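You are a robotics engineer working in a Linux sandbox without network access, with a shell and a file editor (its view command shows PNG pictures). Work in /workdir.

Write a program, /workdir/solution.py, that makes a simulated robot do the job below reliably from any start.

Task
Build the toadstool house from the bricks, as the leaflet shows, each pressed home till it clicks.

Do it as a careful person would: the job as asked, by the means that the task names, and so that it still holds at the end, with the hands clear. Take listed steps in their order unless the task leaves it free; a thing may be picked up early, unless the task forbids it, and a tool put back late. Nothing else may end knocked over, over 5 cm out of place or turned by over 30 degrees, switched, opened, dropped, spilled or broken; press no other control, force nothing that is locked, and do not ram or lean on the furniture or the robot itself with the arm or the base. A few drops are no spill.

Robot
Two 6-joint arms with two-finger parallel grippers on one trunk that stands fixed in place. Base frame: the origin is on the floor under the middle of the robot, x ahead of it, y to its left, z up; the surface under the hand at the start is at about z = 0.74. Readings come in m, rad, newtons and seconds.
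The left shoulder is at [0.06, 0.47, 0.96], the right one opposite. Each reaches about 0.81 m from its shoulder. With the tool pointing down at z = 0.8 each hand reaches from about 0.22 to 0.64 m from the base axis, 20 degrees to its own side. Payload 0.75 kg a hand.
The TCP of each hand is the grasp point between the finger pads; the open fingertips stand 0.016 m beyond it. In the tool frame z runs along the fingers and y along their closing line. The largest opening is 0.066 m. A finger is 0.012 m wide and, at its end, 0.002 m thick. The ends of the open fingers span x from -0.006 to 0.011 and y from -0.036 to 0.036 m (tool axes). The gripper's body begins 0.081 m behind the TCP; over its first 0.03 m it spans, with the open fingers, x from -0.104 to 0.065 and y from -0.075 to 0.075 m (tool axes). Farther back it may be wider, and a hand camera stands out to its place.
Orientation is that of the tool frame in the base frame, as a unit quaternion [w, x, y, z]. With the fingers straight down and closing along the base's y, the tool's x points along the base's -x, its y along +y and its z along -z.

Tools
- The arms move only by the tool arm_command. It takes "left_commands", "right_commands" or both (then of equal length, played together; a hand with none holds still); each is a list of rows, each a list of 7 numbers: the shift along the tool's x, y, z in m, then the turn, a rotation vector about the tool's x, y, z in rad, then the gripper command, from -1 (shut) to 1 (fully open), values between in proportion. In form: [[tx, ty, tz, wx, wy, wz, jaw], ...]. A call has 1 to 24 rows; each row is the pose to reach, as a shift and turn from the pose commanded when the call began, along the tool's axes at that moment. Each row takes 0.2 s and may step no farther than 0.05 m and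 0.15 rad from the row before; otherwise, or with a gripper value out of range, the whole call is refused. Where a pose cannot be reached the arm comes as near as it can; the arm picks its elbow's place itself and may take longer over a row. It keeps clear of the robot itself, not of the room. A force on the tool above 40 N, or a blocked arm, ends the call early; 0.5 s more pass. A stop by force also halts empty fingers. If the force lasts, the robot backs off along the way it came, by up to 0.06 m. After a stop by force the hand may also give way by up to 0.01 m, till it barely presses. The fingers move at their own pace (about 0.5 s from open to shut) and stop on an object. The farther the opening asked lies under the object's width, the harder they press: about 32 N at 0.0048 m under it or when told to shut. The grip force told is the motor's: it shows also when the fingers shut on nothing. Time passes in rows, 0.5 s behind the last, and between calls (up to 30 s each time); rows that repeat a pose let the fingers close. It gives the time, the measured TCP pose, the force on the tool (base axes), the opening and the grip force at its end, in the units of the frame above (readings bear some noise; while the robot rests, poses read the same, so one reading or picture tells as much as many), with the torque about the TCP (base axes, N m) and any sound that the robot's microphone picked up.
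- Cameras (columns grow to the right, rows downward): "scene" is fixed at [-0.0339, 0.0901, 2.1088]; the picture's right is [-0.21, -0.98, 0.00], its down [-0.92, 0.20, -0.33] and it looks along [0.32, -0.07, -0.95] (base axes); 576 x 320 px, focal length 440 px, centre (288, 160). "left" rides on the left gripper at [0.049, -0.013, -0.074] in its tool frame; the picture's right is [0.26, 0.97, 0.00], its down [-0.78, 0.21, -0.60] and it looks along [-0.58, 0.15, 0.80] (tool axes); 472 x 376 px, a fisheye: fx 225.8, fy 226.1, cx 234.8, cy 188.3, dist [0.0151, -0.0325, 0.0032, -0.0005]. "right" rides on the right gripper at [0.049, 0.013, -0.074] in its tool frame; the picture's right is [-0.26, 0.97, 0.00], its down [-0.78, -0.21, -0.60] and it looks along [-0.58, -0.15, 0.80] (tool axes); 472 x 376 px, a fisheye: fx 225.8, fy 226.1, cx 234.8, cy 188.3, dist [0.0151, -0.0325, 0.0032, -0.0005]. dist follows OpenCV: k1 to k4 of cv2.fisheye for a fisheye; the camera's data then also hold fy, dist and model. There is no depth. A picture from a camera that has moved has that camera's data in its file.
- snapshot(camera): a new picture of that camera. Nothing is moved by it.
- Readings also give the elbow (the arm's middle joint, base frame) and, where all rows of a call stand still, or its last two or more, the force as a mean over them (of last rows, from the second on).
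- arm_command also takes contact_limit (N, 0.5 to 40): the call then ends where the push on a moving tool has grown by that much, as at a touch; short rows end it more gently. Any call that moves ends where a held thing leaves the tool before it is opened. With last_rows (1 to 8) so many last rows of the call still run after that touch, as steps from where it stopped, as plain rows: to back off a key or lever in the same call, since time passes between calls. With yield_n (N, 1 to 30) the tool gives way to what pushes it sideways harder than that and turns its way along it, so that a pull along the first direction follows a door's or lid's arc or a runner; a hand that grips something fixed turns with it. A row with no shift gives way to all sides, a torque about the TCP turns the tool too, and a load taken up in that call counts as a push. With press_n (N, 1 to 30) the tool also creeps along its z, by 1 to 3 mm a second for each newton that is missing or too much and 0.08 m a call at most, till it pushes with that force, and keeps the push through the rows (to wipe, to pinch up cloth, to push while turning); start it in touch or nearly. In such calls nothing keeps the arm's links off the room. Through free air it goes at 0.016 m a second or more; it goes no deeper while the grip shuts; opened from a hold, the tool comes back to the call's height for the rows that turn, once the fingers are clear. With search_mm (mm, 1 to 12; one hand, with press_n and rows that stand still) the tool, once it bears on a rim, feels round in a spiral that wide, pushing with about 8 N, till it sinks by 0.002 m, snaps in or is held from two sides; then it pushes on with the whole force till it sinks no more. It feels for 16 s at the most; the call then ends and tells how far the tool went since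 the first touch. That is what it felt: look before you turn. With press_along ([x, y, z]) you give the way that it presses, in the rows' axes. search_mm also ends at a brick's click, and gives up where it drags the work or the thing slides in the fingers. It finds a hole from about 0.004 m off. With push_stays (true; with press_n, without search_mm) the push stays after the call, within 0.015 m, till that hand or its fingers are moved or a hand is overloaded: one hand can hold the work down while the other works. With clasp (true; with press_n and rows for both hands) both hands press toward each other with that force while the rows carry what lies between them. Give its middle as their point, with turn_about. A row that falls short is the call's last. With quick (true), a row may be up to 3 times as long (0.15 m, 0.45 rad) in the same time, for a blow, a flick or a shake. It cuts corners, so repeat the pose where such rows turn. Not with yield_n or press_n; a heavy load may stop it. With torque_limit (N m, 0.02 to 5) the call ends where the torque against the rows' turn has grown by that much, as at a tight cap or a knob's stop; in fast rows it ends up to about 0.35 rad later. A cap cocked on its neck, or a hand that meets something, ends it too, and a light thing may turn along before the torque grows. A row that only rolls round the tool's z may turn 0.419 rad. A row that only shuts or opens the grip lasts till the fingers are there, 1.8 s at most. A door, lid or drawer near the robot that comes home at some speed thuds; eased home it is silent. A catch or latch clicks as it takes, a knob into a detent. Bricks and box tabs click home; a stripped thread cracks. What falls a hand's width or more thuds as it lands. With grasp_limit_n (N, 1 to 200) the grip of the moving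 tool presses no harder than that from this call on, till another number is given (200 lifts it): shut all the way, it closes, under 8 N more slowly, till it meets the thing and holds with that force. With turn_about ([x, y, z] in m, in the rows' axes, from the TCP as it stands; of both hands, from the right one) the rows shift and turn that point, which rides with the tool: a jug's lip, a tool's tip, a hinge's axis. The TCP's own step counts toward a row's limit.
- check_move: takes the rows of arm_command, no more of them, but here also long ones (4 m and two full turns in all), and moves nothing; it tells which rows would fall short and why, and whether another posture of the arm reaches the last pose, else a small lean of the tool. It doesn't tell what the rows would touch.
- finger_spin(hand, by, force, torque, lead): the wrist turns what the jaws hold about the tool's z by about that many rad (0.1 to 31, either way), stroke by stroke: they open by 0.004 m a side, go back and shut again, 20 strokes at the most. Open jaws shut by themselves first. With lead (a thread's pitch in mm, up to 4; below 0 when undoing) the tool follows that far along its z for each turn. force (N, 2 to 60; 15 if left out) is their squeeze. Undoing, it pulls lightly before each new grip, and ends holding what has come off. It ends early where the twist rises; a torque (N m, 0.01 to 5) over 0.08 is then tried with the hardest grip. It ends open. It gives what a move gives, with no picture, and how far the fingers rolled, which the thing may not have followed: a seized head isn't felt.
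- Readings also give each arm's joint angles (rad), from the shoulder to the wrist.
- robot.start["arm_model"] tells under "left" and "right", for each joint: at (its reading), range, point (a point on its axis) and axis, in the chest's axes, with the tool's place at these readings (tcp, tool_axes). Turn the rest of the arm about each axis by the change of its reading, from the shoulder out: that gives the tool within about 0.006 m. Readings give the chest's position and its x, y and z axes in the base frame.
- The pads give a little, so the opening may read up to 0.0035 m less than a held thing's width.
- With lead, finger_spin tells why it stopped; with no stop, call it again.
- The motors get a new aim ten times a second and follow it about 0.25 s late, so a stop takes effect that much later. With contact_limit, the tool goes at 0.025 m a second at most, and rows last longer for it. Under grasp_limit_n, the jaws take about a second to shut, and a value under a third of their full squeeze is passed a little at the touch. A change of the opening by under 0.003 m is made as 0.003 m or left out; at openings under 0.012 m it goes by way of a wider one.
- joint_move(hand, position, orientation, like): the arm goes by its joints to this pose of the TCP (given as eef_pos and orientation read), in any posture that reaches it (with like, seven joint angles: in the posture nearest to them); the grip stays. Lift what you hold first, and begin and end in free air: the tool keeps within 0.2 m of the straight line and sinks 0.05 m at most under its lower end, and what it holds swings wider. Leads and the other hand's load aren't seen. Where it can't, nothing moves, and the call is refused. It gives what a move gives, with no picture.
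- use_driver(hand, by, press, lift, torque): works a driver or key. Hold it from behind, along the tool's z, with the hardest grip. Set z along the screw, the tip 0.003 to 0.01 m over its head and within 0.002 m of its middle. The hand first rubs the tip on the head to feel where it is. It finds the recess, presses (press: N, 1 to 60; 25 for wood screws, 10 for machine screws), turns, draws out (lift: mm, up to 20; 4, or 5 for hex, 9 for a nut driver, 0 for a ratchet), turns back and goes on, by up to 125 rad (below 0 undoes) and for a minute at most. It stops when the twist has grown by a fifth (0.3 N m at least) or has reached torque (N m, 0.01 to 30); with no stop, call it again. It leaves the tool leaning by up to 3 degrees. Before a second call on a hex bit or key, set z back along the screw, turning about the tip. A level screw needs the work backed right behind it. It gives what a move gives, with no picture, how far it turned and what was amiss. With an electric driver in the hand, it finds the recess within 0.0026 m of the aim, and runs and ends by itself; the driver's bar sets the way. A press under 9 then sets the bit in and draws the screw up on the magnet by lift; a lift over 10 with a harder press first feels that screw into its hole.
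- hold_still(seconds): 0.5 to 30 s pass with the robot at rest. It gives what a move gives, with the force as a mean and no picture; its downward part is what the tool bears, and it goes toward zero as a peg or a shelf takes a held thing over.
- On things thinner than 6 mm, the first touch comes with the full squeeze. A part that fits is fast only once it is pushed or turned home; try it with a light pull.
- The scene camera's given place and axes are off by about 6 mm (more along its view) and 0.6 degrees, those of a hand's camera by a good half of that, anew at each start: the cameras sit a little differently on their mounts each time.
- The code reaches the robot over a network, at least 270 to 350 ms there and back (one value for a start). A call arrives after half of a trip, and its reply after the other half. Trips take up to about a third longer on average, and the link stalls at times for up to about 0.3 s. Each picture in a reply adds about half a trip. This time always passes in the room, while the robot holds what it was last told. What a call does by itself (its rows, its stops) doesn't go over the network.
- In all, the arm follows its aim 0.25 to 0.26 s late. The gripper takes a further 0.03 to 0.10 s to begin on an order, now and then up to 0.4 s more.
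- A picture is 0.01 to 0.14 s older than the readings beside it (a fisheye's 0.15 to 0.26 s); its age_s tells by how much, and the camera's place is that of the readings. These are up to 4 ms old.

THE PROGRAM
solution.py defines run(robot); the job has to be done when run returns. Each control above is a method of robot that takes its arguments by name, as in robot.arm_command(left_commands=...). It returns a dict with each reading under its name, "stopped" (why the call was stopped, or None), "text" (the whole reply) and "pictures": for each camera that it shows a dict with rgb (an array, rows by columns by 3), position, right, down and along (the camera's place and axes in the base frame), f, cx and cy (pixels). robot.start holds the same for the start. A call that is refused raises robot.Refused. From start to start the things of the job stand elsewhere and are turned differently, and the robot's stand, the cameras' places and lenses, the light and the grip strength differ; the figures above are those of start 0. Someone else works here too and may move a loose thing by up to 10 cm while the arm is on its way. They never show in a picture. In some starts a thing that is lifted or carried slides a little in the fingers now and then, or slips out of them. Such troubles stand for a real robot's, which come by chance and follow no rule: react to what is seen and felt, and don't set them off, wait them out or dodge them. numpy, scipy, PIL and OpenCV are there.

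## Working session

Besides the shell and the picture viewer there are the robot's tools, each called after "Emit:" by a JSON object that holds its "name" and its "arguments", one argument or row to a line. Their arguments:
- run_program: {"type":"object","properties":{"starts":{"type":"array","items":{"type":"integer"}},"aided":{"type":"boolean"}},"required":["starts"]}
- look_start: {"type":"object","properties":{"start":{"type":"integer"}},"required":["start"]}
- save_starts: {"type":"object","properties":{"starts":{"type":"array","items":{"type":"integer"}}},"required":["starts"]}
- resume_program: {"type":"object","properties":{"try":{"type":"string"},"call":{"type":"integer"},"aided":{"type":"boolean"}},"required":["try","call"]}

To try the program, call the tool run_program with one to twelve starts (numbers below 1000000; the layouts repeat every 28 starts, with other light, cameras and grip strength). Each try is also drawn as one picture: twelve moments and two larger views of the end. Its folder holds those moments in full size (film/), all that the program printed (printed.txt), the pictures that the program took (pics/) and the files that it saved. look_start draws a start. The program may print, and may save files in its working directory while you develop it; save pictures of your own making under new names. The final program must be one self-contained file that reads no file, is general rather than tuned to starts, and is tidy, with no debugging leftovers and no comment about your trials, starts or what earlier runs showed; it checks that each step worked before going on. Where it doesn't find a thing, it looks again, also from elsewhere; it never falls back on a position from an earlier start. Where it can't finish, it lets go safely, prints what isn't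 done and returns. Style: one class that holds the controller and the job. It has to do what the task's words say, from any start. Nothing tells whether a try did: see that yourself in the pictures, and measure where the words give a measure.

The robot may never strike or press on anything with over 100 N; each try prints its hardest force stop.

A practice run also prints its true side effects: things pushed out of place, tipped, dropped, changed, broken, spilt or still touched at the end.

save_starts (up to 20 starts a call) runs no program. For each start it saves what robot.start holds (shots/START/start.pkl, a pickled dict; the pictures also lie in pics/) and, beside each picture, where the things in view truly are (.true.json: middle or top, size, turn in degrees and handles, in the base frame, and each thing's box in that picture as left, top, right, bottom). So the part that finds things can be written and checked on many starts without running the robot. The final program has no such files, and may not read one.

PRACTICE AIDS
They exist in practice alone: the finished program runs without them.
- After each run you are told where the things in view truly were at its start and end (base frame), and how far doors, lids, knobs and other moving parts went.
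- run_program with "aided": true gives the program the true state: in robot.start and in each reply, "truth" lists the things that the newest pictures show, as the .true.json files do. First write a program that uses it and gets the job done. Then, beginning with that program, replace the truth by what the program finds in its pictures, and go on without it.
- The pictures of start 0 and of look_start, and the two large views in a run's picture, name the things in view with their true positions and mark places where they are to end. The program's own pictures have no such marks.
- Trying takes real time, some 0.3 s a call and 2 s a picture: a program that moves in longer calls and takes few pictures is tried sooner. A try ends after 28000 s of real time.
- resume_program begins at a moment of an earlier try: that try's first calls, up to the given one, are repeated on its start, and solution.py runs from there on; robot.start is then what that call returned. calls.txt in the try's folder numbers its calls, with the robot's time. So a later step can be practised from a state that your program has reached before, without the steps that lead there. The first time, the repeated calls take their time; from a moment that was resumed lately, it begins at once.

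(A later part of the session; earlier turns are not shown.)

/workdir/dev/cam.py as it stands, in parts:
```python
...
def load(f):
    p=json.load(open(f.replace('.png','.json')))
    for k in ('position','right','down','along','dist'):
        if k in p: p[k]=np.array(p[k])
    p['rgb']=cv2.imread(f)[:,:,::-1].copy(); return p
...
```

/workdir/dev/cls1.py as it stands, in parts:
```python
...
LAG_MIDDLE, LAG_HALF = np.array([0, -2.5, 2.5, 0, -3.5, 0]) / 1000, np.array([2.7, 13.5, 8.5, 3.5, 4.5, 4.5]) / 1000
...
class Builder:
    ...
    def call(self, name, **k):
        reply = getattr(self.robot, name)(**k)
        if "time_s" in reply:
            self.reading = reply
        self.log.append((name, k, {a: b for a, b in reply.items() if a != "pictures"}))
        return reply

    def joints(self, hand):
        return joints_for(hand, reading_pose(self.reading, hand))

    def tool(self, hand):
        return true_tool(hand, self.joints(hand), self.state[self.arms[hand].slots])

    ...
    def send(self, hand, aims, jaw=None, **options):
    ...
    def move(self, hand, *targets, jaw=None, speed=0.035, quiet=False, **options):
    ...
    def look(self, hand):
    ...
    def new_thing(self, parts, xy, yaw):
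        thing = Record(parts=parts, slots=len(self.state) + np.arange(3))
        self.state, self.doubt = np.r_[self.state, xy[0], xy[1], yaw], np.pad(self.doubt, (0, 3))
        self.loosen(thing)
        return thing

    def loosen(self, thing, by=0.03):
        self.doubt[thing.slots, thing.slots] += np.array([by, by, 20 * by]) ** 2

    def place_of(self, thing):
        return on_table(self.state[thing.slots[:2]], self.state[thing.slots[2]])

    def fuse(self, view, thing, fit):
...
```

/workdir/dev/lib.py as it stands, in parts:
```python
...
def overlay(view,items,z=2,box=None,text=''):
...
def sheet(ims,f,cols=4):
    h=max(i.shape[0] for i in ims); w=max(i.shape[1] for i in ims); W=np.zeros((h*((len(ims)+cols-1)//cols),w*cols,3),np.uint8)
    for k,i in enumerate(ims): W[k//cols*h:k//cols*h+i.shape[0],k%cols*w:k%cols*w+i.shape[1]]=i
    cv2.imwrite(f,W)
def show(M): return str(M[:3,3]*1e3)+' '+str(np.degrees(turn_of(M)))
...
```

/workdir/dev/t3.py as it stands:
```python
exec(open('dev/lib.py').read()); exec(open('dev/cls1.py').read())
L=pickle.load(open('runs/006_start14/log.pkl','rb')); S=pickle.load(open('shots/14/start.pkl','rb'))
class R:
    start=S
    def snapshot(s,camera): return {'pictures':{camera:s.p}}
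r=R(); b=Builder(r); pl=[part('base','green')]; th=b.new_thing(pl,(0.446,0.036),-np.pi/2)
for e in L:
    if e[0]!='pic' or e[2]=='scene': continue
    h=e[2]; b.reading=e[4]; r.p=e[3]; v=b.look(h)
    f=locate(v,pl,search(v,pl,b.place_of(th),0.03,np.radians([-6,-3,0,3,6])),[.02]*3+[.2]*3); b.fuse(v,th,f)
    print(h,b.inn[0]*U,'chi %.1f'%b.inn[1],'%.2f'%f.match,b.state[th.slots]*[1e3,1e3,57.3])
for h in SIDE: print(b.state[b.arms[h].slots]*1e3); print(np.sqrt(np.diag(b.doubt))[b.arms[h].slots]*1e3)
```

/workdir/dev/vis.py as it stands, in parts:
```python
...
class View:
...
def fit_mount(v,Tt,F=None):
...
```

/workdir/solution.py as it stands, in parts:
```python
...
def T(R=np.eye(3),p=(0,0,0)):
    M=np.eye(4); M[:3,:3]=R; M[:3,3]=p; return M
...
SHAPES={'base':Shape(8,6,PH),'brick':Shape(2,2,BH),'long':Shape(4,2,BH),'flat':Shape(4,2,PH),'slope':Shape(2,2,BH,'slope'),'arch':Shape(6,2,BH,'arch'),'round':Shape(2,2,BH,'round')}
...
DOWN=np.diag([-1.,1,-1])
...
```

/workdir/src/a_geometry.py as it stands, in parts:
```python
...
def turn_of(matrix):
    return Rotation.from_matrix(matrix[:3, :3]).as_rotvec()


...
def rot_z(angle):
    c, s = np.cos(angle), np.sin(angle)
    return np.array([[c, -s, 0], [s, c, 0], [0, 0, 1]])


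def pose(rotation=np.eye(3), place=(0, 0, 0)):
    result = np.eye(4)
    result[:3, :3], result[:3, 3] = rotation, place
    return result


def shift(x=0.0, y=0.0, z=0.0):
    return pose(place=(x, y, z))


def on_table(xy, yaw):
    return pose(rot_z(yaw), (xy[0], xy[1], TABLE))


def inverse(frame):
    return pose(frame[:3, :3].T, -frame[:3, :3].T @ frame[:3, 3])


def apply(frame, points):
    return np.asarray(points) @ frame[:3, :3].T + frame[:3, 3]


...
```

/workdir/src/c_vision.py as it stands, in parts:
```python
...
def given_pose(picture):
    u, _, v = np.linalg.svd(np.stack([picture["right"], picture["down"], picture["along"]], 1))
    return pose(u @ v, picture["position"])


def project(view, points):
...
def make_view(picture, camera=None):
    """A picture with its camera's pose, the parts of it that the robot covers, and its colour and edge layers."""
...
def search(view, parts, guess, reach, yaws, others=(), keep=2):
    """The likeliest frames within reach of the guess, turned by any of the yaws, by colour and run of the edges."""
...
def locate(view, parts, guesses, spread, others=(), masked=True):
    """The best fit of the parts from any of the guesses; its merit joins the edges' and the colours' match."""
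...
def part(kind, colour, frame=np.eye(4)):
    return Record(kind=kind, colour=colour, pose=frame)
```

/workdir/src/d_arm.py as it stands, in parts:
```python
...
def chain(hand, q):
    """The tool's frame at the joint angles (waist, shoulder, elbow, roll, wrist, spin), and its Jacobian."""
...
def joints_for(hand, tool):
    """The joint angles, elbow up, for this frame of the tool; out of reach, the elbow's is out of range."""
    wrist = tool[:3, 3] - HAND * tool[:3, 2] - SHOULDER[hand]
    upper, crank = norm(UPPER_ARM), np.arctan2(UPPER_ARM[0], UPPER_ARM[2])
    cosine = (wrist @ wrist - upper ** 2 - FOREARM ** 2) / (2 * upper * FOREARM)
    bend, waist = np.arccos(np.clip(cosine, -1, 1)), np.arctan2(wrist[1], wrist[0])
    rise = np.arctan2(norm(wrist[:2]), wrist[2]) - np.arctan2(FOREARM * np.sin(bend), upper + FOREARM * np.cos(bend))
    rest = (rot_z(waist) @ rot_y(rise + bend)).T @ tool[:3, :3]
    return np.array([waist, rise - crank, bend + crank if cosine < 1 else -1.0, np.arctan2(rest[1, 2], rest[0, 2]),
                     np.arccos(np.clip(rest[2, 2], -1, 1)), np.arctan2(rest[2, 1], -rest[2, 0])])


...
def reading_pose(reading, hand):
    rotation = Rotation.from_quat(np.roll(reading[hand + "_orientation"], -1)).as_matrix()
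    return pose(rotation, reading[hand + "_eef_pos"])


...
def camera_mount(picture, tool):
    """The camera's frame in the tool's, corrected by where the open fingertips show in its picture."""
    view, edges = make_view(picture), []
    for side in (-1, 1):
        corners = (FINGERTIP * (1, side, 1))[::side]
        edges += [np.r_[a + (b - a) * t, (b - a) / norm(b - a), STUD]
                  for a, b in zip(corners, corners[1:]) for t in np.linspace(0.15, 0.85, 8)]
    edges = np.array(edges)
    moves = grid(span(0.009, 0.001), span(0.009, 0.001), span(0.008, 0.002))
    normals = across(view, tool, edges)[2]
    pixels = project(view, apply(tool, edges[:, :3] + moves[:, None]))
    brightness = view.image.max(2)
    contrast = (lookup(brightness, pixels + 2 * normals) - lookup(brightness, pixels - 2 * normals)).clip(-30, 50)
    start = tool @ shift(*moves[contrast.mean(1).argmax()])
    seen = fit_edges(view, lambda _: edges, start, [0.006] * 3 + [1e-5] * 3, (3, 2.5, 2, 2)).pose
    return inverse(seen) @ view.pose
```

```bash
cd /workdir; cat > dev/t4.py <<'E'
exec(open('dev/lib.py').read())
sys.path.insert(0,'dev'); import vis
ims=[]
for s in (14,16,0,3):
  S=pickle.load(open(f'shots/{s}/start.pkl','rb'))
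  for h in SIDE:
    p=S['pictures'][h]; Tt=reading_pose(S,h); g=inverse(Tt)@given_pose(p); m=camera_mount(p,Tt)
    t=vis.fit_mount(vis.View({k:(np.array(v) if isinstance(v,list) else v) for k,v in p.items()}),Tt)[0]
    print(s,h,g[:3,3]*1e3,m[:3,3]*1e3,(g[:3,3]-t)*1e3, S[h+'_gripper_width'])
    v=make_view(p,Tt@m); im=cv2.resize(p['rgb'][:,:,::-1],None,fx=1,fy=1).copy()
    for sd in (-1,1):
        uv=project(v,apply(Tt,FINGERTIP*(1,sd,1))); cv2.polylines(im,[uv.round().astype(np.int32)],False,(0,255,255),1)
    ims.append(im[80:260,100:400])
sheet(ims,'pics/m.png',4)
E
python3 dev/t4.py
```

```text
14 left [ 45.9 -11.8 -70.9] [ 43.3 -10.  -67. ] [ 50.5 -12.6 -76.2] 0.0659
14 right [ 48.4  12.2 -74.2] [ 58.1  19.3 -65.8] [ 46.1  10.4 -72.9] 0.0659
16 left [ 48.1 -13.8 -73.6] [ 38.9 -21.3 -69.3] [ 51.5 -14.5 -74.4] 0.066
16 right [ 48.9  13.4 -74. ] [ 49.1  16.1 -68.2] [ 50.    7.5 -72.1] 0.066
0 left [ 48.2 -13.5 -73.3] [ 38.8 -21.4 -79.9] [ 51.1 -12.2 -78.9] 0.066
0 right [ 49.3  13.3 -74.4] [ 41.8  14.6 -69.2] [ 46.5   9.3 -72.3] 0.066
3 left [ 47.9 -13.6 -73.4] [ 39.  -21.8 -77.1] [ 49.9 -12.3 -72.1] 0.066
3 right [ 49.   13.4 -74. ] [ 55.2  13.8 -79.3] [ 48.8  13.9 -74.5] 0.066
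```

View /workdir/pics/m.png

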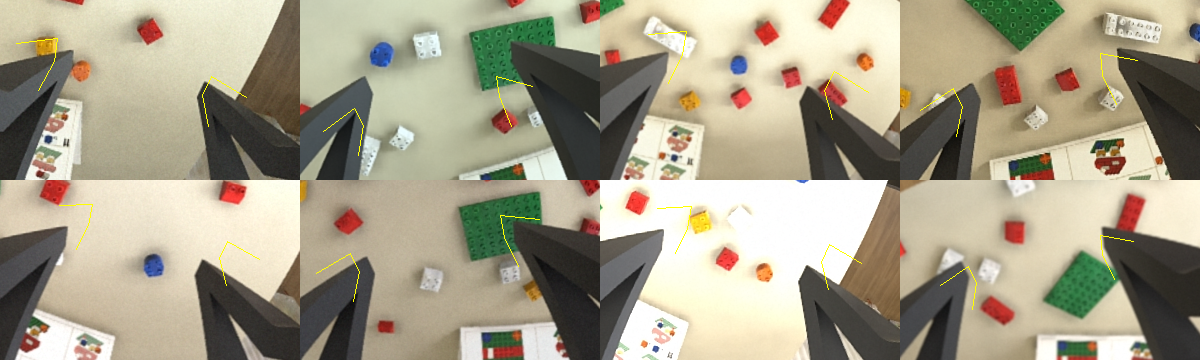

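```bash
cd /workdir; sed -i 's/corners = (FINGERTIP \* (1, side, 1))\[::side\]/corners = (FINGERTIP * (1, side, 1))[::-side]/' src/d_arm.py; python3 dev/t4.py; python3 dev/t3.py
```

```text
14 left [ 45.9 -11.8 -70.9] [ 53.  -15.1 -81.5] [ 50.5 -12.6 -76.2] 0.0659
14 right [ 48.4  12.2 -74.2] [ 46.1  10.3 -72.9] [ 46.1  10.4 -72.9] 0.0659
16 left [ 48.1 -13.8 -73.6] [ 51.5 -14.5 -74.4] [ 51.5 -14.5 -74.4] 0.066
16 right [ 48.9  13.4 -74. ] [ 50.1   7.5 -71.9] [ 50.    7.5 -72.1] 0.066
0 left [ 48.2 -13.5 -73.3] [ 51.1 -12.2 -78.9] [ 51.1 -12.2 -78.9] 0.066
0 right [ 49.3  13.3 -74.4] [ 46.5   9.4 -72.3] [ 46.5   9.3 -72.3] 0.066
3 left [ 47.9 -13.6 -73.4] [ 50.  -12.3 -72. ] [ 49.9 -12.3 -72.1] 0.066
3 right [ 49.   13.4 -74. ] [ 48.8  13.9 -74.5] [ 48.8  13.9 -74.5] 0.066
right [ 5.6  2.4  0.4 -0.7 -1.2  1.1] chi 0.6 0.55 [445.7  41.8 -88.7]
right [-0.4  0.3  1.1  0.2 -0.1 -0.1] chi 1.1 0.71 [445.   41.8 -88.5]
right [-17.5  -7.5  -0.   -0.    0.    3. ] chi 0.0 0.00 [445.   41.8 -88.5]
right [-1.1 -1.4 -0.8  0.2 -0.2  0.1] chi 1.8 0.79 [443.5  39.2 -88.4]
right [-0.2  0.5 -0.3  0.1  0.1  0. ] chi 0.4 0.85 [443.2  39.1 -88.5]
right [ 0.4  0.1  0.  -0.   0.1 -0. ] chi 0.5 0.87 [443.2  39.7 -88.4]
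right [-0.3 -0.1  0.2  0.1 -0.   0.2] chi 1.2 0.81 [443.   39.8 -88.4]
right [ 0.  -0.8 -1.  -0.2 -0.2 -0.1] chi 2.6 0.82 [443.   39.7 -88.8]
right [ 0.1  0.4  0.7  0.1 -0.1 -0. ] chi 2.8 0.81 [442.7  39.7 -88.8]
left [  1.8 -11.9  -0.1  -1.4  -0.4  -3.1] chi 1.9 0.66 [446.4  37.2 -89.9]
left [ 0.6  1.  -0.2 -0.7 -0.2 -0.2] chi 1.4 0.74 [444.9  38.4 -89.9]
left [-0.4  0.1  0.7 -0.2 -0.2 -0.1] chi 1.3 0.83 [444.7  38.6 -89.9]
left [ 0.5 -0.7  0.3 -0.3 -0.   0.1] chi 0.9 0.82 [444.6  38.7 -89.9]
left [-0.7  0.5 -0.2  0.1  0.   0. ] chi 0.9 0.88 [444.4  38.9 -89.9]
left [ 0.8 -0.5  1.4 -0.2 -0.7  0. ] chi 3.6 0.84 [444.6  38.7 -89.8]
left [-0.5  0.3 -0.5  0.1 -0.1  0.1] chi 2.2 0.85 [444.5  38.8 -89.8]
left [-0.1  0.  -0.2  0.1  0.1 -0. ] chi 0.4 0.87 [444.5  38.8 -89.8]
left [-0.3 -0.2 -0.9  0.   0.  -0.1] chi 1.3 0.80 [444.5  38.8 -89.8]
[  3.    1.6  -7.4   6.5  27.2 -31.2  25.9  13.8  -0.1   0.2  -0.1  -4.9  -2.1  -1.6   0.2   0.1   0.5  -0.3  -0.5   0.7]
[ 2.9  9.7 16.2  2.9  8.5 16.  25.8 28.3  0.4  0.4  1.8  2.6  2.5  6.9  0.5  0.5  0.5  2.8  2.8  2.4]
[-2.9 -8.8 16.6 18.3 -2.4 17.9  2.1  4.1  0.   0.1  0.1 -2.5  5.3  1.   0.2 -0.1 -0.  -0.7  0.1 -0.3]
[ 3.8 11.  20.1  4.1 10.7 16.4 26.7 28.3  0.5  0.5  1.9  3.7  4.   6.9  0.5  0.5  0.5  2.8  2.8  2.4]
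```

```bash
cd /workdir; cat > dev/t5.py <<'E'
exec(open('dev/lib.py').read()); exec(open('dev/cls1.py').read())
L=pickle.load(open('runs/006_start14/log.pkl','rb')); S=pickle.load(open('shots/14/start.pkl','rb'))
e=[e for e in L if e[0]=='pic' and e[2]=='right'][2]
m=camera_mount(S['pictures']['right'],reading_pose(S,'right'))
v=make_view(e[3],reading_pose(e[4],'right')@m); print(v.table,v.clear.mean())
pl=[part('base','green')]
for g in search(v,pl,on_table((.445,.0418),np.radians(-88.5)),0.03,np.radians([-6,-3,0,3,6])):
    f=locate(v,pl,[g],[.02]*3+[.2]*3); print(show(g),show(f.pose),f.match,f.colour,f.count)
sheet([overlay(v,[(pl,f.pose)],1),(v.clear*255).astype(np.uint8)[...,None].repeat(3,2),(v.colours[...,3]*255).astype(np.uint8)[...,None].repeat(3,2)],'pics/m.png',3)
E
python3 dev/t5.py
```

```text
[209.6 214.3 185. ] 0.6429521276595744
[447.5  39.3 740. ] [  0.    0.  -88.5] [448.5  38.4 741. ] [  0.5  -1.1 -88.7] 0.7783375590448991 0.9993864128498432 1144
[432.5  39.3 740. ] [  0.    0.  -88.5] [432.4  38.  741. ] [  0.5  -1.5 -88.7] 0.6290146433175702 0.7181332585395042 1123
```

View /workdir/pics/m.png

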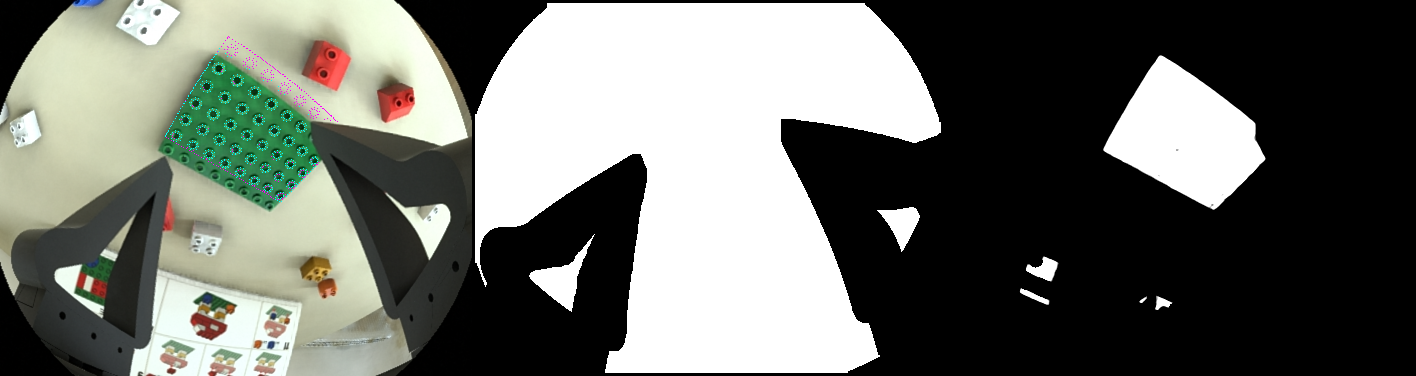

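```bash
cd /workdir; python3 - <<'E'
s=open('src/d_arm.py').read()
s=s.replace("bend + crank if cosine < 1 else -1.0, np.arctan2","bend + crank, np.arctan2").replace("out of reach, the elbow's is out of range","out of reach, the arm is stretched toward it")
open('src/d_arm.py','w').write(s)
E
python3 dev/t3.py | sed -n 3p
cat > dev/exp_common.py <<'E'
import pickle,time
np.set_printoptions(precision=1,suppress=True,linewidth=200)
def show(M): return str(M[:3,3]*1e3)+' '+str(np.degrees(turn_of(M)))
STD=('left_','right_','chest','time_s','left joints','right joints')
def extra(r): return [l for l in r['text'].split('\n') if not l.startswith(STD)]
class Exp(Builder):
    def see(s,h,thing,reach=0.012,yaws=(0,),others=(),v=None,tag=''):
        v=v or s.look(h); g=[s.place_of(thing)]
        if reach: g+=search(v,thing.parts,g[0],reach,np.radians(yaws),others)
        f=locate(v,thing.parts,g,[.01]*3+[.1]*3,others); s.fuse(v,thing,f)
        print('  see',tag,'inn',s.inn[0]*U,'chi %.1f match %.2f col %.2f n %d'%(s.inn[1],f.match,f.colour,f.count),s.state[thing.slots]*[1e3,1e3,57.3]); return v
    def held(s,v,parts,H,spread=(.003,.001,.003,.02,.1,.02)):
        f=locate(v,parts,[s.tool(v.hand)@H],spread,masked=False); H=inverse(s.tool(v.hand))@f.pose
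        print('  held',show(inverse(H)@pose(DOWN)),'match %.2f'%f.match); return H
    def grip(s,h,j,**k):
        r=s.send(h,[s.arms[h].aim],j,**k); print('  grip',r[h+'_gripper_width'],r[h+'_finger_force'],extra(r)); return r
    def tr(s,name): return [(t['centre'],t['yaw'],t['tilt']) for t in s.truth or [] if name in t['name']]
    def upright(s,h,M,period,like=None):
        c=[M@pose(rot_z(k*period)) for k in range(int(round(2*np.pi/period)))]
        return min(c,key=lambda m:abs(joints_for(h,m@pose(DOWN))[5]-(like or 0)))
    def push(s,h,F,base,n=3):
        J=chain(h,s.joints(h))[1]; d=J.T@[0,0,-F,0,0,0]/np.array([60,230,230,30,30,30])*[0,1,1,0,0,0]
        a=s.arms[h].aim; r=s.send(h,[a+(base+d-a)*(i+1)/n for i in range(n)]); return r
E
cat > dev/e1.py <<'E'
def run(robot):
    s=Exp(robot); h='right'
    try:
        s.move('left',pose(DOWN,[0.3,0.45,1.0]))
        house=s.new_thing([part('base','green')],(0.321,-0.119),np.radians(-150))
        s.move(h,pose(DOWN,[0.35,-0.119,0.86])); s.see(h,house,0.03,(-6,-3,0,3,6))
        s.move(h,pose(rot_z(1.2)@DOWN,[0.33,-0.10,0.81])); s.see(h,house,0.012)
        for kind,col,xy,yaw,slot in (('2x2','white',(0.457,-0.309),39,(-0.032,0.016,PLATE_H)),('2x2','yellow',(0.419,-0.387),-39,(-0.032,0.016,PLATE_H+BRICK_H)),('2x4','red',(0.452,-0.164),-4,(0.032,0.016,PLATE_H))):
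            b=s.new_thing([part(kind,col)],xy,np.radians(yaw)); G=pose(DOWN,[0.003,0,0.023]); per=SHAPES[kind].period
            s.move(h,shift(z=0.04)@s.tool(h),shift(z=0.035)@s.upright(h,s.place_of(b),per)@G,jaw=1); s.see(h,b,0.016,(-10,0,10))
            M=s.upright(h,s.place_of(b),per); s.move(h,shift(z=0.02)@M@G,M@G,speed=0.015); s.see(h,b,0)
            M=s.upright(h,s.place_of(b),per); H=inverse(s.tool(h))@M; print('  before',show(inverse(H)@pose(DOWN)))
            s.grip(h,-1); H=inverse(pose(DOWN,inverse(H)[:3,3]*[1,0,1]))
            tg=lambda: s.upright(h,s.place_of(house)@shift(*slot),np.pi,1.0)
            s.move(h,shift(z=0.06)@s.tool(h),shift(z=0.04)@tg()@inverse(H))
            for z in (0.014,0.007,None):
                v=s.look(h); H=s.held(v,b.parts,H); s.see(h,house,0.006,others=[(kind,s.tool(h)@H)],v=v); print('  rel',gap(s.tool(h)@H,tg())*U)
                if z: s.move(h,shift(z=z)@tg()@inverse(H),speed=0.01)
            print('CALLS',len([e for e in s.log if e[0] not in ('mv','pic')]))
            for z in (0.0055,0.004,0.003,0.002,0.001,0):
                r=s.move(h,shift(z=z)@tg()@inverse(H),speed=0.005,quiet=True); print('  z',z,gap(s.tool(h)@H,tg())*U,r[h+'_wrist_force'],extra(r))
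            base=s.arms[h].aim.copy()
            for F in (8,16,24,32):
                r=s.push(h,F,base); print('  F',F,gap(s.tool(h)@H,tg())*U,r[h+'_wrist_force'],extra(r))
                if 'click' in r['text']: break
            v=s.look(h); H=s.held(v,b.parts,H); s.see(h,house,0,others=[(kind,s.tool(h)@H)],v=v); print('  rel',gap(s.tool(h)@H,tg())*U,s.tr(col+' two-by-'),s.tr('base'))
            r=s.send(h,[s.joints(h)+LAG_MIDDLE]*2); print('  relax',gap(s.tool(h)@H,tg())*U,r[h+'_wrist_force'],extra(r))
            s.grip(h,0.5); s.move(h,shift(z=0.04)@s.tool(h)); house.parts.append(part(kind,col,shift(*slot))); s.loosen(house,0.002); s.see(h,house,0.006); print(s.tr(col+' two-by-'),s.tr('base'))
    finally:
        pickle.dump(s.log,open('log.pkl','wb'))
E
cat src/[a-d]_*.py dev/cls1.py dev/exp_common.py dev/e1.py > solution.py
```

```text
right [-0.9 -1.4 -0.2  0.  -0.1  0.1] chi 3.3 0.78 [443.4  39.3 -88.7]
```

Emit:
{"name": "run_program", "arguments": {
  "starts": [16],
  "aided": true
}}

```text
start 16: the program ran to its end; ended at 116 s after 81 calls; force stops 1, the hardest at 43 N; side effects: none; picture: runs/009_start16/film.png
truly, at the start (base frame, m): green base plate middle [0.321, -0.119, 0.745], turned -150.0 degrees; white two-by-two brick middle [0.517, 0.005, 0.752], turned 138.0 degrees; white two-by-two brick middle [0.457, -0.309, 0.752], turned 129.0 degrees; yellow two-by-two brick middle [0.419, -0.387, 0.752], turned -39.0 degrees; yellow two-by-two brick middle [0.526, 0.114, 0.752], turned 133.0 degrees; white two-by-six arch brick middle [0.398, 0.056, 0.752], turned 71.0 degrees; red two-by-four brick middle [0.43, 0.397, 0.752], turned -115.0 degrees; red two-by-four brick middle [0.452, -0.164, 0.752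], turned -4.0 degrees; white two-by-two brick middle [0.526, -0.136, 0.752], turned 120.0 degrees; red two-by-two brick middle [0.419, 0.296, 0.752], turned 35.0 degrees; red two-by-two sloped brick middle [0.491, 0.216, 0.752], turned 135.0 degrees; red two-by-two sloped brick middle [0.322, -0.381, 0.752], turned -142.0 degrees; red two-by-two brick middle [0.35, 0.223, 0.752], turned -38.0 degrees; red two-by-two sloped brick middle [0.467, -0.066, 0.752], turned -77.0 degrees; white two-by-two sloped brick middle [0.271, 0.129, 0.752], turned -104.0 degrees; red two-by-four building plate middle [0.272, 0.328, 0.745], turned 166.0 degrees
truly, at the end (base frame, m): green base plate middle [0.32, -0.115, 0.745], turned -152.0 degrees; white two-by-two brick middle [0.517, 0.005, 0.752], turned 138.0 degrees; white two-by-two brick middle [0.356, -0.114, 0.758], turned 118.0 degrees; yellow two-by-two brick middle [0.351, -0.107, 0.781], turned -101.0 degrees; yellow two-by-two brick middle [0.526, 0.114, 0.752], turned 133.0 degrees; white two-by-six arch brick middle [0.398, 0.056, 0.752], turned 71.0 degrees; red two-by-four brick middle [0.43, 0.397, 0.752], turned -115.0 degrees; red two-by-four brick middle [0.299, -0.144, 0.758], turned 28.0 degrees; white two-by-two brick middle [0.526, -0.136, 0.752], turned 120.0 degrees; red two-by-two brick middle [0.419, 0.296, 0.752], turned 35.0 degrees; red two-by-two sloped brick middle [0.491, 0.216, 0.752], turned 135.0 degrees; red two-by-two sloped brick middle [0.322, -0.381, 0.752], turned -142.0 degrees; red two-by-two brick middle [0.35, 0.223, 0.752], turned -38.0 degrees; red two-by-two sloped brick middle [0.467, -0.066, 0.752], turned -77.0 degrees; white two-by-two sloped brick middle [0.271, 0.129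, 0.752], turned -104.0 degrees; red two-by-four building plate middle [0.272, 0.328, 0.745], turned 166.0 degrees
]
117 right move 3 err [0.3 1.1 0.7 0.4 0.1 0. ] lag [-1.1 12.5 -5.3 -3.6 -5.4  3. ] [-1  1  0  1 -1 -1] 
  held [ 1.2  0.1 20.3] [-0.2  0.2 -0.1] match 0.88
  see  inn [-0.2 -0.2  0.1  0.2  0.1 -0.1] chi 1.4 match 0.59 col 0.37 n 618 [ 306.1 -108.7 -150.5]
  rel [0.5 1.4 7.8 0.3 0.  0.1]
CALLS 66
  z 0.0055 [ 0.   0.3  5.3  0.4 -0.1  0.2] [1.2, 2.5, 2.8] ['stops so far: 1, the hardest at 43 N']
  z 0.004 [ 0.4  1.   4.9  0.1 -0.2  0.1] [-3.8, -5.7, 1.3] ['stops so far: 1, the hardest at 43 N']
  z 0.003 [ 0.4  1.   4.   0.4 -0.1  0.3] [2.2, 3.0, 8.2] ['stops so far: 1, the hardest at 43 N']
  z 0.002 [ 0.6  0.6  3.5  0.2 -0.2  0.2] [-4.5, -6.5, 2.1] ['stops so far: 1, the hardest at 43 N']
  z 0.001 [ 1.2  1.3  3.5  0.3 -0.1 -0.1] [-3.7, -6.6, 4.7] ['stops so far: 1, the hardest at 43 N']
  z 0 [ 1.8  2.5  3.2  0.6 -0.3  0. ] [3.3, 3.4, 9.8] ['stops so far: 1, the hardest at 43 N']
  F 8 [ 1.7  2.7  2.7  0.6 -0.7 -0.1] [5.8, 6.7, 17.7] ['stops so far: 1, the hardest at 43 N']
  F 16 [ 1.7  2.9  2.   0.7 -0.8 -0.1] [6.6, 8.2, 19.8] ['stops so far: 1, the hardest at 43 N']
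  F 24 [ 0.5  1.6 -0.   0.7 -0.7 -0.1] [7.0, 8.5, 27.7] ['stops so far: 1, the hardest at 43 N']
  F 32 [ 0.2  1.2 -0.5  0.7 -0.7 -0.1] [6.5, 9.5, 33.3] ['heard: click', 'stops so far: 1, the hardest at 43 N']
  held [ 0.9  0.1 20. ] [-0.2 -0.4 -0.2] match 0.83
  see  inn [ 0.1  1.4  0.1  0.3  0.1 -0.1] chi 14.2 match 0.61 col 0.31 n 560 [ 305.9 -108.6 -150.6]
  rel [ 0.2  0.1 -0.2  0.4 -0.2  0. ] [([0.43, 0.397, 0.752], -115.0, 0), ([0.3, -0.147, 0.758], 29.0, 0), ([0.419, 0.296, 0.752], 35.0, 0), ([0.491, 0.216, 0.752], 135.0, 0), ([0.322, -0.381, 0.752], -142.0, 0), ([0.35, 0.223, 0.752], -38.0, 0), ([0.467, -0.066, 0.752], -77.0, 0), ([0.272, 0.328, 0.745], 166.0, 0)] [([0.32, -0.117, 0.745], -151.0, 0)]
  relax [ 0.8 -0.3 -0.   0.4 -0.2 -0.1] [-0.1, 0.1, 3.5] ['stops so far: 1, the hardest at 43 N']
  grip 0.0498 0.0 ['stops so far: 1, the hardest at 43 N']
141 right move 4 err [-1.1 -0.3 -3.1 -0.   0.2  0.2] lag [  2.4 -21.9  -9.3  -7.5   7.7  10.4] [ 0 -1 -1  0  1  0] 
  see  inn [ 0.2  1.5 -0.   0.3  0.1 -1.1] chi 1.5 match 0.70 col 0.70 n 1101 [ 306.1 -107.3 -151.7]
[([0.43, 0.397, 0.752], -115.0, 0), ([0.299, -0.144, 0.758], 28.0, 0), ([0.419, 0.296, 0.752], 35.0, 0), ([0.491, 0.216, 0.752], 135.0, 0), ([0.322, -0.381, 0.752], -142.0, 0), ([0.35, 0.223, 0.752], -38.0, 0), ([0.467, -0.066, 0.752], -77.0, 0), ([0.272, 0.328, 0.745], 166.0, 0)] [([0.32, -0.115, 0.745], -152.0, 0)]
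```

```bash
cd /workdir; sed -e "s/'stops so far[^']*'//" runs/009_start16/printed.txt | head -100 | cut -c1-190
```

```text
2 left move 11 err [-1.6 -0.1 -0.8 -0.3  0.  -0.2] lag [ -1.3 -10.8   4.    9.6  -5.8  -4.8] [ 1 -1  1  1 -1  1] 
4 right move 7 err [-1.6 -0.5  0.7 -0.1 -0.   0. ] lag [-5.3 15.3  6.3 -1.4 -9.1 -7.7] [-1  1  1  0 -1 -1] 
  see  inn [ 9.2  8.3 -2.6 -1.  -4.5  2. ] chi 7.3 match 0.89 col 1.00 n 1112 [ 309.6 -108.8 -149.6]
8 right move 12 err [-0.9 -1.4 -0.6 -0.2  0.  -0.1] lag [ 1.9 12.8  5.2 -1.1 -7.  -8.2] [ 1  1  1 -1 -1 -1] 
  see  inn [-0.4  0.4  0.4 -0.1 -0.9  0. ] chi 1.4 match 0.90 col 1.00 n 1057 [ 307.1 -108.2 -149.8]
12 right move 11 err [-2.1  1.7 -1.1  0.3  0.4  0.3] lag [ -5.1   9.8  -8.6 -12.3  -8.5   3.6] [-1  1 -1 -1 -1 -1] 
  see  inn [-11.2  11.   -1.3   0.3   0.2   1.3] chi 1.2 match 0.82 col 0.68 n 155 [ 445.7 -299.5   40.1]
16 right move 5 err [-2.7  1.6 -0.8  0.3  0.5  0.1] lag [  0.6  10.4   8.5 -15.9 -11.3  13.5] [ 1  1  1 -1 -1  1] 
  see  inn [ 0.3  1.  -0.2  0.3 -0.1  0.2] chi 1.4 match 0.79 col 0.40 n 145 [ 444.8 -298.8   39.1]
  before [ 1.3  2.5 22.3] [0.7 0.1 0. ]
  grip 0.0308 27.6 []
21 right move 11 err [ 0.3 -0.9  1.3  0.   0.1  0.3] lag [ 5.  15.1 -8.2 -5.4 -0.9 13.9] [ 1  1 -1 -1  1  1] 
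  held [ 0.7  0.1 22.1] [-0.  0.  1.] match 0.86
  see  inn [-0.2  0.2  0.3  0.1 -0.3  0. ] chi 0.4 match 0.94 col 1.00 n 706 [ 306.3 -108.9 -150.9]
  rel [ 1.  -0.8 41.2  0.   0.1 -0.7]
25 right move 5 err [-1.7 -0.7  0.2 -0.3  0.3  0. ] lag [  1.   12.    9.8  -4.2 -14.4  -5.6] [ 1  1  1 -1 -1 -1] 
  held [ 0.7  0.1 22.1] [0.2 0.1 1.2] match 0.89
  see  inn [-0.2  0.2  0.4  0.1 -0.1  0.1] chi 1.3 match 0.91 col 0.99 n 577 [ 306.8 -108.1 -150.9]
  rel [-1.5 -1.1 13.8 -0.4  0.2 -0.2]
29 right move 3 err [-1.4  0.4  1.9  0.1  0.3  0.2] lag [ -3.4  15.6   9.9  -3.4 -12.9   3.4] [-1  1  1  1 -1 -1] 
  held [ 0.7  0.1 22. ] [0.3 0.1 1.2] match 0.88
  see  inn [ 0.1  0.1  0.4  0.2 -0.1 -0. ] chi 1.9 match 0.91 col 0.99 n 560 [ 307.3 -107.7 -151. ]
  rel [-1.6  0.3  8.6  0.   0.2  0.2]
CALLS 16
  z 0.0055 [-0.2  0.5  6.6 -0.1 -0.  -0.1] [-5.6, -6.0, 2.4] []
  z 0.004 [ 0.1  0.5  4.3  0.2  0.  -0. ] [2.4, 1.5, 3.2] []
  z 0.003 [-0.6 -0.3  3.1  0.  -0.  -0. ] [2.2, 3.7, 2.3] []
  z 0.002 [ 1.2  0.4  3.1  0.2 -0.1  0.1] [-2.8, -4.3, 3.3] []
  z 0.001 [ 1.5  0.3  1.9  0.2 -0.3  0.1] [3.0, 1.0, 8.2] []
  z 0 [ 0.4  0.2  2.2  0.1 -0.1  0.2] [-5.7, -8.9, 2.0] []
  F 8 [-0.4  1.5  2.1  0.1  0.1 -0.2] [-2.0, -4.0, 11.0] []
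  F 16 [-1.3  0.8 -0.7  0.1  0.2 -0.1] [4.7, 4.4, 19.3] ['heard: click']
  held [ 0.8  0.1 22. ] [0.3 0.4 1.2] match 0.87
  see  inn [-1.4  1.  -0.4  0.2  0.  -0.3] chi 36.2 match 0.91 col 0.98 n 533 [ 305.4 -106.8 -150.5]
  rel [-0.   0.1 -0.4  0.2  0.1  0.1] [([0.517, 0.005, 0.752], 138.0, 0), ([0.356, -0.116, 0.758], 119.0, 0), ([0.398, 0.056, 0.752], 71.0, 0), ([0.526, -0.136, 0.752], 120.0, 0), ([0.271, 0
  relax [ 0.2 -0.3 -0.4  0.2  0.1  0.1] [3.2, 4.0, 1.0] []
  grip 0.0496 0.1 []
51 right move 4 err [-1.7 -2.  -4.8 -0.6  0.5  0.2] lag [ -0.1 -25.4  -8.1  -2.9  -1.    7.3] [ 0 -1 -1 -1  1  1] 
  see  inn [-0.3 -0.3 -0.  -0.   0.3 -0.2] chi 0.5 match 0.91 col 0.94 n 924 [ 305.3 -107.1 -150.7]
[([0.517, 0.005, 0.752], 138.0, 0), ([0.355, -0.116, 0.758], 119.0, 0), ([0.398, 0.056, 0.752], 71.0, 0), ([0.526, -0.136, 0.752], 120.0, 0), ([0.271, 0.129, 0.752], -104.0, 0)] [([0.32, -0.
55 right move 12 err [-3.9  3.8 -1.   0.8  0.7 -0.1] lag [ -6.4  10.9   6.  -20.8 -12.3   8.4] [-1  1  1  1 -1 -1] 
  see  inn [-8.6 11.4 -1.4 -0.5 -0.6  0.3] chi 1.3 match 0.87 col 0.95 n 156 [ 410.9 -376.2  -38.6]
59 right move 5 err [-2.3  3.6 -0.9  0.9  0.4  0.1] lag [  1.1  10.1   7.7 -33.4  -6.7  29.4] [ 1  1  1 -1 -1  1] 
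  see  inn [-0.1 -0.1  0.  -0.  -0.6 -0.3] chi 0.4 match 0.76 col 0.88 n 149 [ 410.4 -376.4  -38.6]
  before [ 4.5  4.  22.1] [ 1.  -0.4  0.2]
  grip 0.0308 27.7 []
64 right move 12 err [ 0.3 -0.2  0.4  0.1  0.1  0.2] lag [ 4.4 12.2 -6.6 -5.9  1.4 10.2] [ 1  1 -1 -1  1  1] 
  held [ 4.5 -0.2 21.5] [ 0.7 -0.4 -0.3] match 0.80
  see  inn [-1.2  0.8  0.2  0.   0.2 -0. ] chi 2.2 match 0.91 col 0.92 n 790 [ 305.6 -107.6 -150.3]
  rel [ 1.2 -0.9 40.7 -0.7 -0.   0.5]
68 right move 5 err [-1.8  1.4  0.9  0.1  0.3 -0.1] lag [  0.2  11.9  12.9  -3.8 -12.2   3.9] [ 0  1  1  1 -1  1] 
  held [ 4.5 -0.2 21.4] [ 1.  -0.4 -0.4] match 0.80
  see  inn [-0.1  0.4  0.1 -0.  -0.1 -0. ] chi 0.7 match 0.91 col 0.90 n 692 [ 305.6 -107.4 -150.4]
  rel [-2.   1.1 14.9 -0.2  0.2  0. ]
72 right move 3 err [-0.3 -1.2  1.  -0.2  0.2 -0.1] lag [ -1.3  13.6  10.1  -4.1 -14.2  -3.9] [-1  1  1 -1 -1 -1] 
  held [ 4.5 -0.3 21.3] [ 1.2 -0.3 -0.4] match 0.79
  see  inn [ 0.2  0.1  0.1  0.1 -0.1 -0.1] chi 0.8 match 0.87 col 0.91 n 658 [ 305.8 -107.5 -150.3]
  rel [-0.4 -1.4  8.  -0.2 -0.1 -0.1]
CALLS 40
  z 0.0055 [-0.3  0.4  6.9 -0.   0.1 -0.2] [-5.1, -6.6, 2.3] []
  z 0.004 [-1.1 -0.   4.5 -0.1  0.2  0.3] [0.1, 1.2, 2.3] []
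  z 0.003 [-1.  -0.5  3.9  0.   0.2  0.2] [0.1, 2.5, 8.9] []
  z 0.002 [ 0.3  0.4  4.2  0.2  0.  -0.2] [-3.6, -4.5, 1.8] []
  z 0.001 [ 0.7  1.3  3.8  0.4 -0.2 -0.1] [3.4, 4.4, 11.4] []
  z 0 [ 0.8  1.3  3.9  0.5 -0.3  0. ] [3.2, 3.4, 11.3] []
  F 8 [ 0.7  1.4  3.8  0.4 -0.4 -0.1] [1.8, 3.6, 18.9] []
  F 16 [ 0.6  1.5  3.6  0.4 -0.4 -0.2] [6.2, 6.7, 28.0] []
  F 24 [ 0.6  1.7  3.6  0.5 -0.4 -0.2] [7.5, 8.7, 35.4] []
  F 32 [ 0.9  1.1  3.7  0.5 -0.6 -0.2] [2.3, 1.0, 4.4] [, 'stopped in row 2 (right hand): the force on the tool passed its limit at 43 N (the readings are from after the stop); the commanded
  held [ 4.3 -0.3 21.4] [ 1.4 -1.1 -0.4] match 0.79
  see  inn [ 0.  -0.1 -0.2 -0.   0.  -0. ] chi 0.3 match 0.89 col 0.88 n 668 [ 305.7 -107.6 -150.3]
  rel [ 0.8  1.1  3.8 -0.1  0.  -0.3] [([0.356, -0.115, 0.781], -61.0, 0), ([0.526, 0.114, 0.752], 133.0, 0)] [([0.32, -0.118, 0.745], -151.0, 0)]
  relax [ 0.8  1.2  3.9 -0.1  0.  -0.3] [1.9, 2.5, 0.0] []
  grip 0.0496 0.0 []
96 right move 4 err [-0.8 -1.4 -5.2 -0.5  0.3  0.2] lag [  0.3 -25.7  -8.7  -1.9   4.1   7.3] [ 0 -1 -1 -1  1  1] 
  see  inn [ 0.2 -0.1  0.1 -0.3 -0.   0.1] chi 0.4 match 0.79 col 0.88 n 954 [ 305.9 -107.6 -150.2]
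[([0.356, -0.115, 0.781], -63.0, 0), ([0.526, 0.114, 0.752], 133.0, 0)] [([0.32, -0.118, 0.745], -151.0, 0)]
100 right move 8 err [-2.5  0.8 -2.1  0.1  0.2  0.2] lag [ -5.7  10.7 -13.7  -7.6   7.7   7.1] [-1  1 -1 -1  1  1] 
  see  inn [-13.3  10.7  -2.   -1.7  -1.1   0.1] chi 7.1 match 0.90 col 1.00 n 261 [ 438.7 -154.    -3.9]
104 right move 5 err [-2.   1.4 -1.2  0.1  0.4 -0.1] lag [  0.2   8.2  11.9 -10.8  -9.9   4.1] [ 1  1  1 -1 -1  1] 
  see  inn [-0.2  0.1  0.5  0.2  0.  -0.1] chi 0.5 match 0.77 col 1.00 n 256 [ 438.9 -153.8   -4. ]
  before [ 1.   1.3 21.4] [ 0.1  0.4 -0. ]
  grip 0.0308 27.8 []
109 right move 9 err [-1.4 -1.4 -3.3 -0.2  0.2  0.1] lag [  2.1 -20.8   4.6  -4.3  -1.   -3.4] [ 1 -1  1 -1 -1 -1] 
  held [ 1.2  0.1 20.4] [-0.3  0.1 -0.1] match 0.85
  see  inn [ 0.2  0.4  1.2 -0.  -0.3 -0.2] chi 1.7 match 0.56 col 0.51 n 503 [ 306.2 -108.8 -150.5]
  rel [-1.8 -2.  36.5  0.   0.2  0.3]
113 right move 5 err [ 0.5  0.5  1.5  0.1 -0.3  0.1] lag [ 1.1 14.9 -6.5  1.9 -6.8  0.5] [ 1  1 -1 -1 -1  1] 
  held [ 1.2  0.1 20.3] [-0.3  0.2 -0.1] match 0.87
  see  inn [-0.3 -0.1  0.3 -0.1  0.1 -0.1] chi 0.6 match 0.55 col 0.42 n 571 [ 306.2 -108.6 -150.5]
  rel [ 0.9  0.6 15.3  0.2 -0.4  0.1]
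117 right move 3 err [0.3 1.1 0.7 0.4 0.1 0. ] lag [-1.1 12.5 -5.3 -3.6 -5.4  3. ] [-1  1  0  1 -1 -1] 
  held [ 1.2  0.1 20.3] [-0.2  0.2 -0.1] match 0.88
  see  inn [-0.2 -0.2  0.1  0.2  0.1 -0.1] chi 1.4 match 0.59 col 0.37 n 618 [ 306.1 -108.7 -150.5]
  rel [0.5 1.4 7.8 0.3 0.  0.1]
CALLS 66
  z 0.0055 [ 0.   0.3  5.3  0.4 -0.1  0.2] [1.2, 2.5, 2.8] []
  z 0.004 [ 0.4  1.   4.9  0.1 -0.2  0.1] [-3.8, -5.7, 1.3] []
  z 0.003 [ 0.4  1.   4.   0.4 -0.1  0.3] [2.2, 3.0, 8.2] []
  z 0.002 [ 0.6  0.6  3.5  0.2 -0.2  0.2] [-4.5, -6.5, 2.1] []
```

```bash
cd /workdir; cat runs/009_start16/pics/004_right.json | head -c 700; echo; cat > dev/t6.py <<'E'
exec(open('dev/lib.py').read())
L=pickle.load(open('runs/009_start16/log.pkl','rb')); D=[];E=[];C=[];Q=[]
S=pickle.load(open('shots/16/start.pkl','rb')); g0=inverse(reading_pose(S,'right'))@given_pose(S['pictures']['right'])
for e in L:
    if e[0]=='arm_command':
        r=e[2]; M=reading_pose(r,'right'); qr=np.array(r['right_joint angles'])[[0,1,3,4,5,6]]
        D.append(joints_for('right',M)-qr); E.append(gap(chain('right',qr)[0],M)); Q.append(qr)
        if 'click' in r['text']: print({k:v for k,v in r.items() if not k.startswith(('left','right','chest','text','truth'))})
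    if e[0]=='pic': C.append(gap(inverse(reading_pose(e[4],'right'))@given_pose(e[3]),g0))
for A in (D,E,C): print(np.mean(A,0)*1e3,np.std(A,0)*1e3)
print(np.unique(np.array(Q)[:,1])[20:50]*1e3)
E
python3 dev/t6.py
```

```text
{"position": [0.2994, -0.1059, 0.9344], "right": [0.2546, 0.9671, -0.0029], "down": [0.7765, -0.2026, 0.5967], "along": [0.5765, -0.1543, -0.8025], "f": 225.8, "cx": 234.8, "cy": 188.3, "fy": 226.1, "dist": [0.0151, -0.0325, 0.0032, -0.0005], "model": "fisheye", "age_s": 0.241}
{'stopped': None, 'time_s': 38.0, 'heard': 'click'}
{'stopped': None, 'time_s': 110.4, 'heard': 'click', 'stops so far': '1, the hardest at 43 N'}
[ 0.2 -0.1  0.5 -0.1 -1.1  0.9] [0.7 0.8 1.  1.3 1.4 1.4]
[ 0.  -0.1  0.1 -0.6  0.6  0.6] [0.3 0.3 0.3 1.  1.2 1.1]
[-0.3  0.2  0.   0.  -0.7  0.1] [0.3 0.2 0.2 0.6 0.8 0.7]
[595. 609. 613. 614. 616. 618. 634. 644. 648. 653. 656. 658. 660. 663. 665. 710. 771. 773.]
```

```bash
cd /workdir; python3 - <<'E'
s=open('dev/cls1.py').read()
s=s.replace('''        return joints_for(hand, reading_pose(self.reading, hand))
''','''        q = np.delete(self.reading[hand + "_joint angles"], 2) * (-SIDE[hand], 1, 1, -SIDE[hand], 1, -SIDE[hand])
        tool, rates = chain(hand, q)
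        weights = np.array([5, 5, 5, 0.5, 0.5, 0.5])
        rates, rest = rates * weights[:, None], gap(reading_pose(self.reading, hand), tool) * weights
        return q + np.linalg.solve(rates.T @ rates + np.eye(6), rates.T @ rest)

    def anchor(self, hand, q=None):
        q = self.joints(hand) if q is None else q
        tool = chain(hand, q)[0]
        self.call("joint_move", hand=hand, position=tool[:3, 3].tolist(), orientation=np.roll(Rotation.from_matrix(tool[:3, :3]).as_quat(), 1).tolist(),
                  like=np.insert(q * (-SIDE[hand], 1, 1, -SIDE[hand], 1, -SIDE[hand]), 2, 0).tolist())
        self.arms[hand].aim = q
''')
open('dev/cls1.py','w').write(s)
E
cat > dev/e2.py <<'E'
def run(robot):
    s=Exp(robot); rng=np.random.default_rng(1); R=[]
    try:
        for h in SIDE:
            s.anchor(h); print(h,(s.arms[h].aim-s.joints(h))*1e3,s.reading['time_s'])
        def at(h,r,az,z,spin):
            az=-SIDE[h]*az; return pose(rot_z(az+spin)@DOWN,SHOULDER[h]*[1,1,0]+[r*np.cos(az),r*np.sin(az),z])
        for h in SIDE: s.move(h,at(h,0.33,0,0.95,0),quiet=True)
        for h in SIDE:
            for i in range(8):
                M=at(h,rng.uniform(0.3,0.57),rng.uniform(0.3,0.9),0.83,rng.uniform(-2.3,2.3))
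                if M[0,3]>0.45: M[0,3]=0.45
                s.move(h,shift(z=0.05)@M,quiet=True); s.move(h,shift(z=0.02)@M,speed=0.015,quiet=True); s.move(h,M,speed=0.01,quiet=True); s.move(h,shift(z=0.04)@M,quiet=True)
            s.move(h,at(h,0.52,0.95,0.86,0.8),quiet=True);s.move(h,at(h,0.52,0.95,0.83,0.8),quiet=True)
            for k in [3]*5+[-3]*9+[3]*9:
                d=np.array([0.6,1.5,1,0.8,0.8,1])*k*1e-3; s.send(h,[s.arms[h].aim+d]); R.append((h,s.arms[h].aim.copy(),s.joints(h)))
            s.move(h,at(h,0.33,0,0.95,0),quiet=True)
    finally:
        pickle.dump((s.log,R),open('log.pkl','wb'))
E
cat src/[a-d]_*.py dev/cls1.py dev/exp_common.py dev/e2.py > solution.py
```

```text
(no output)
```

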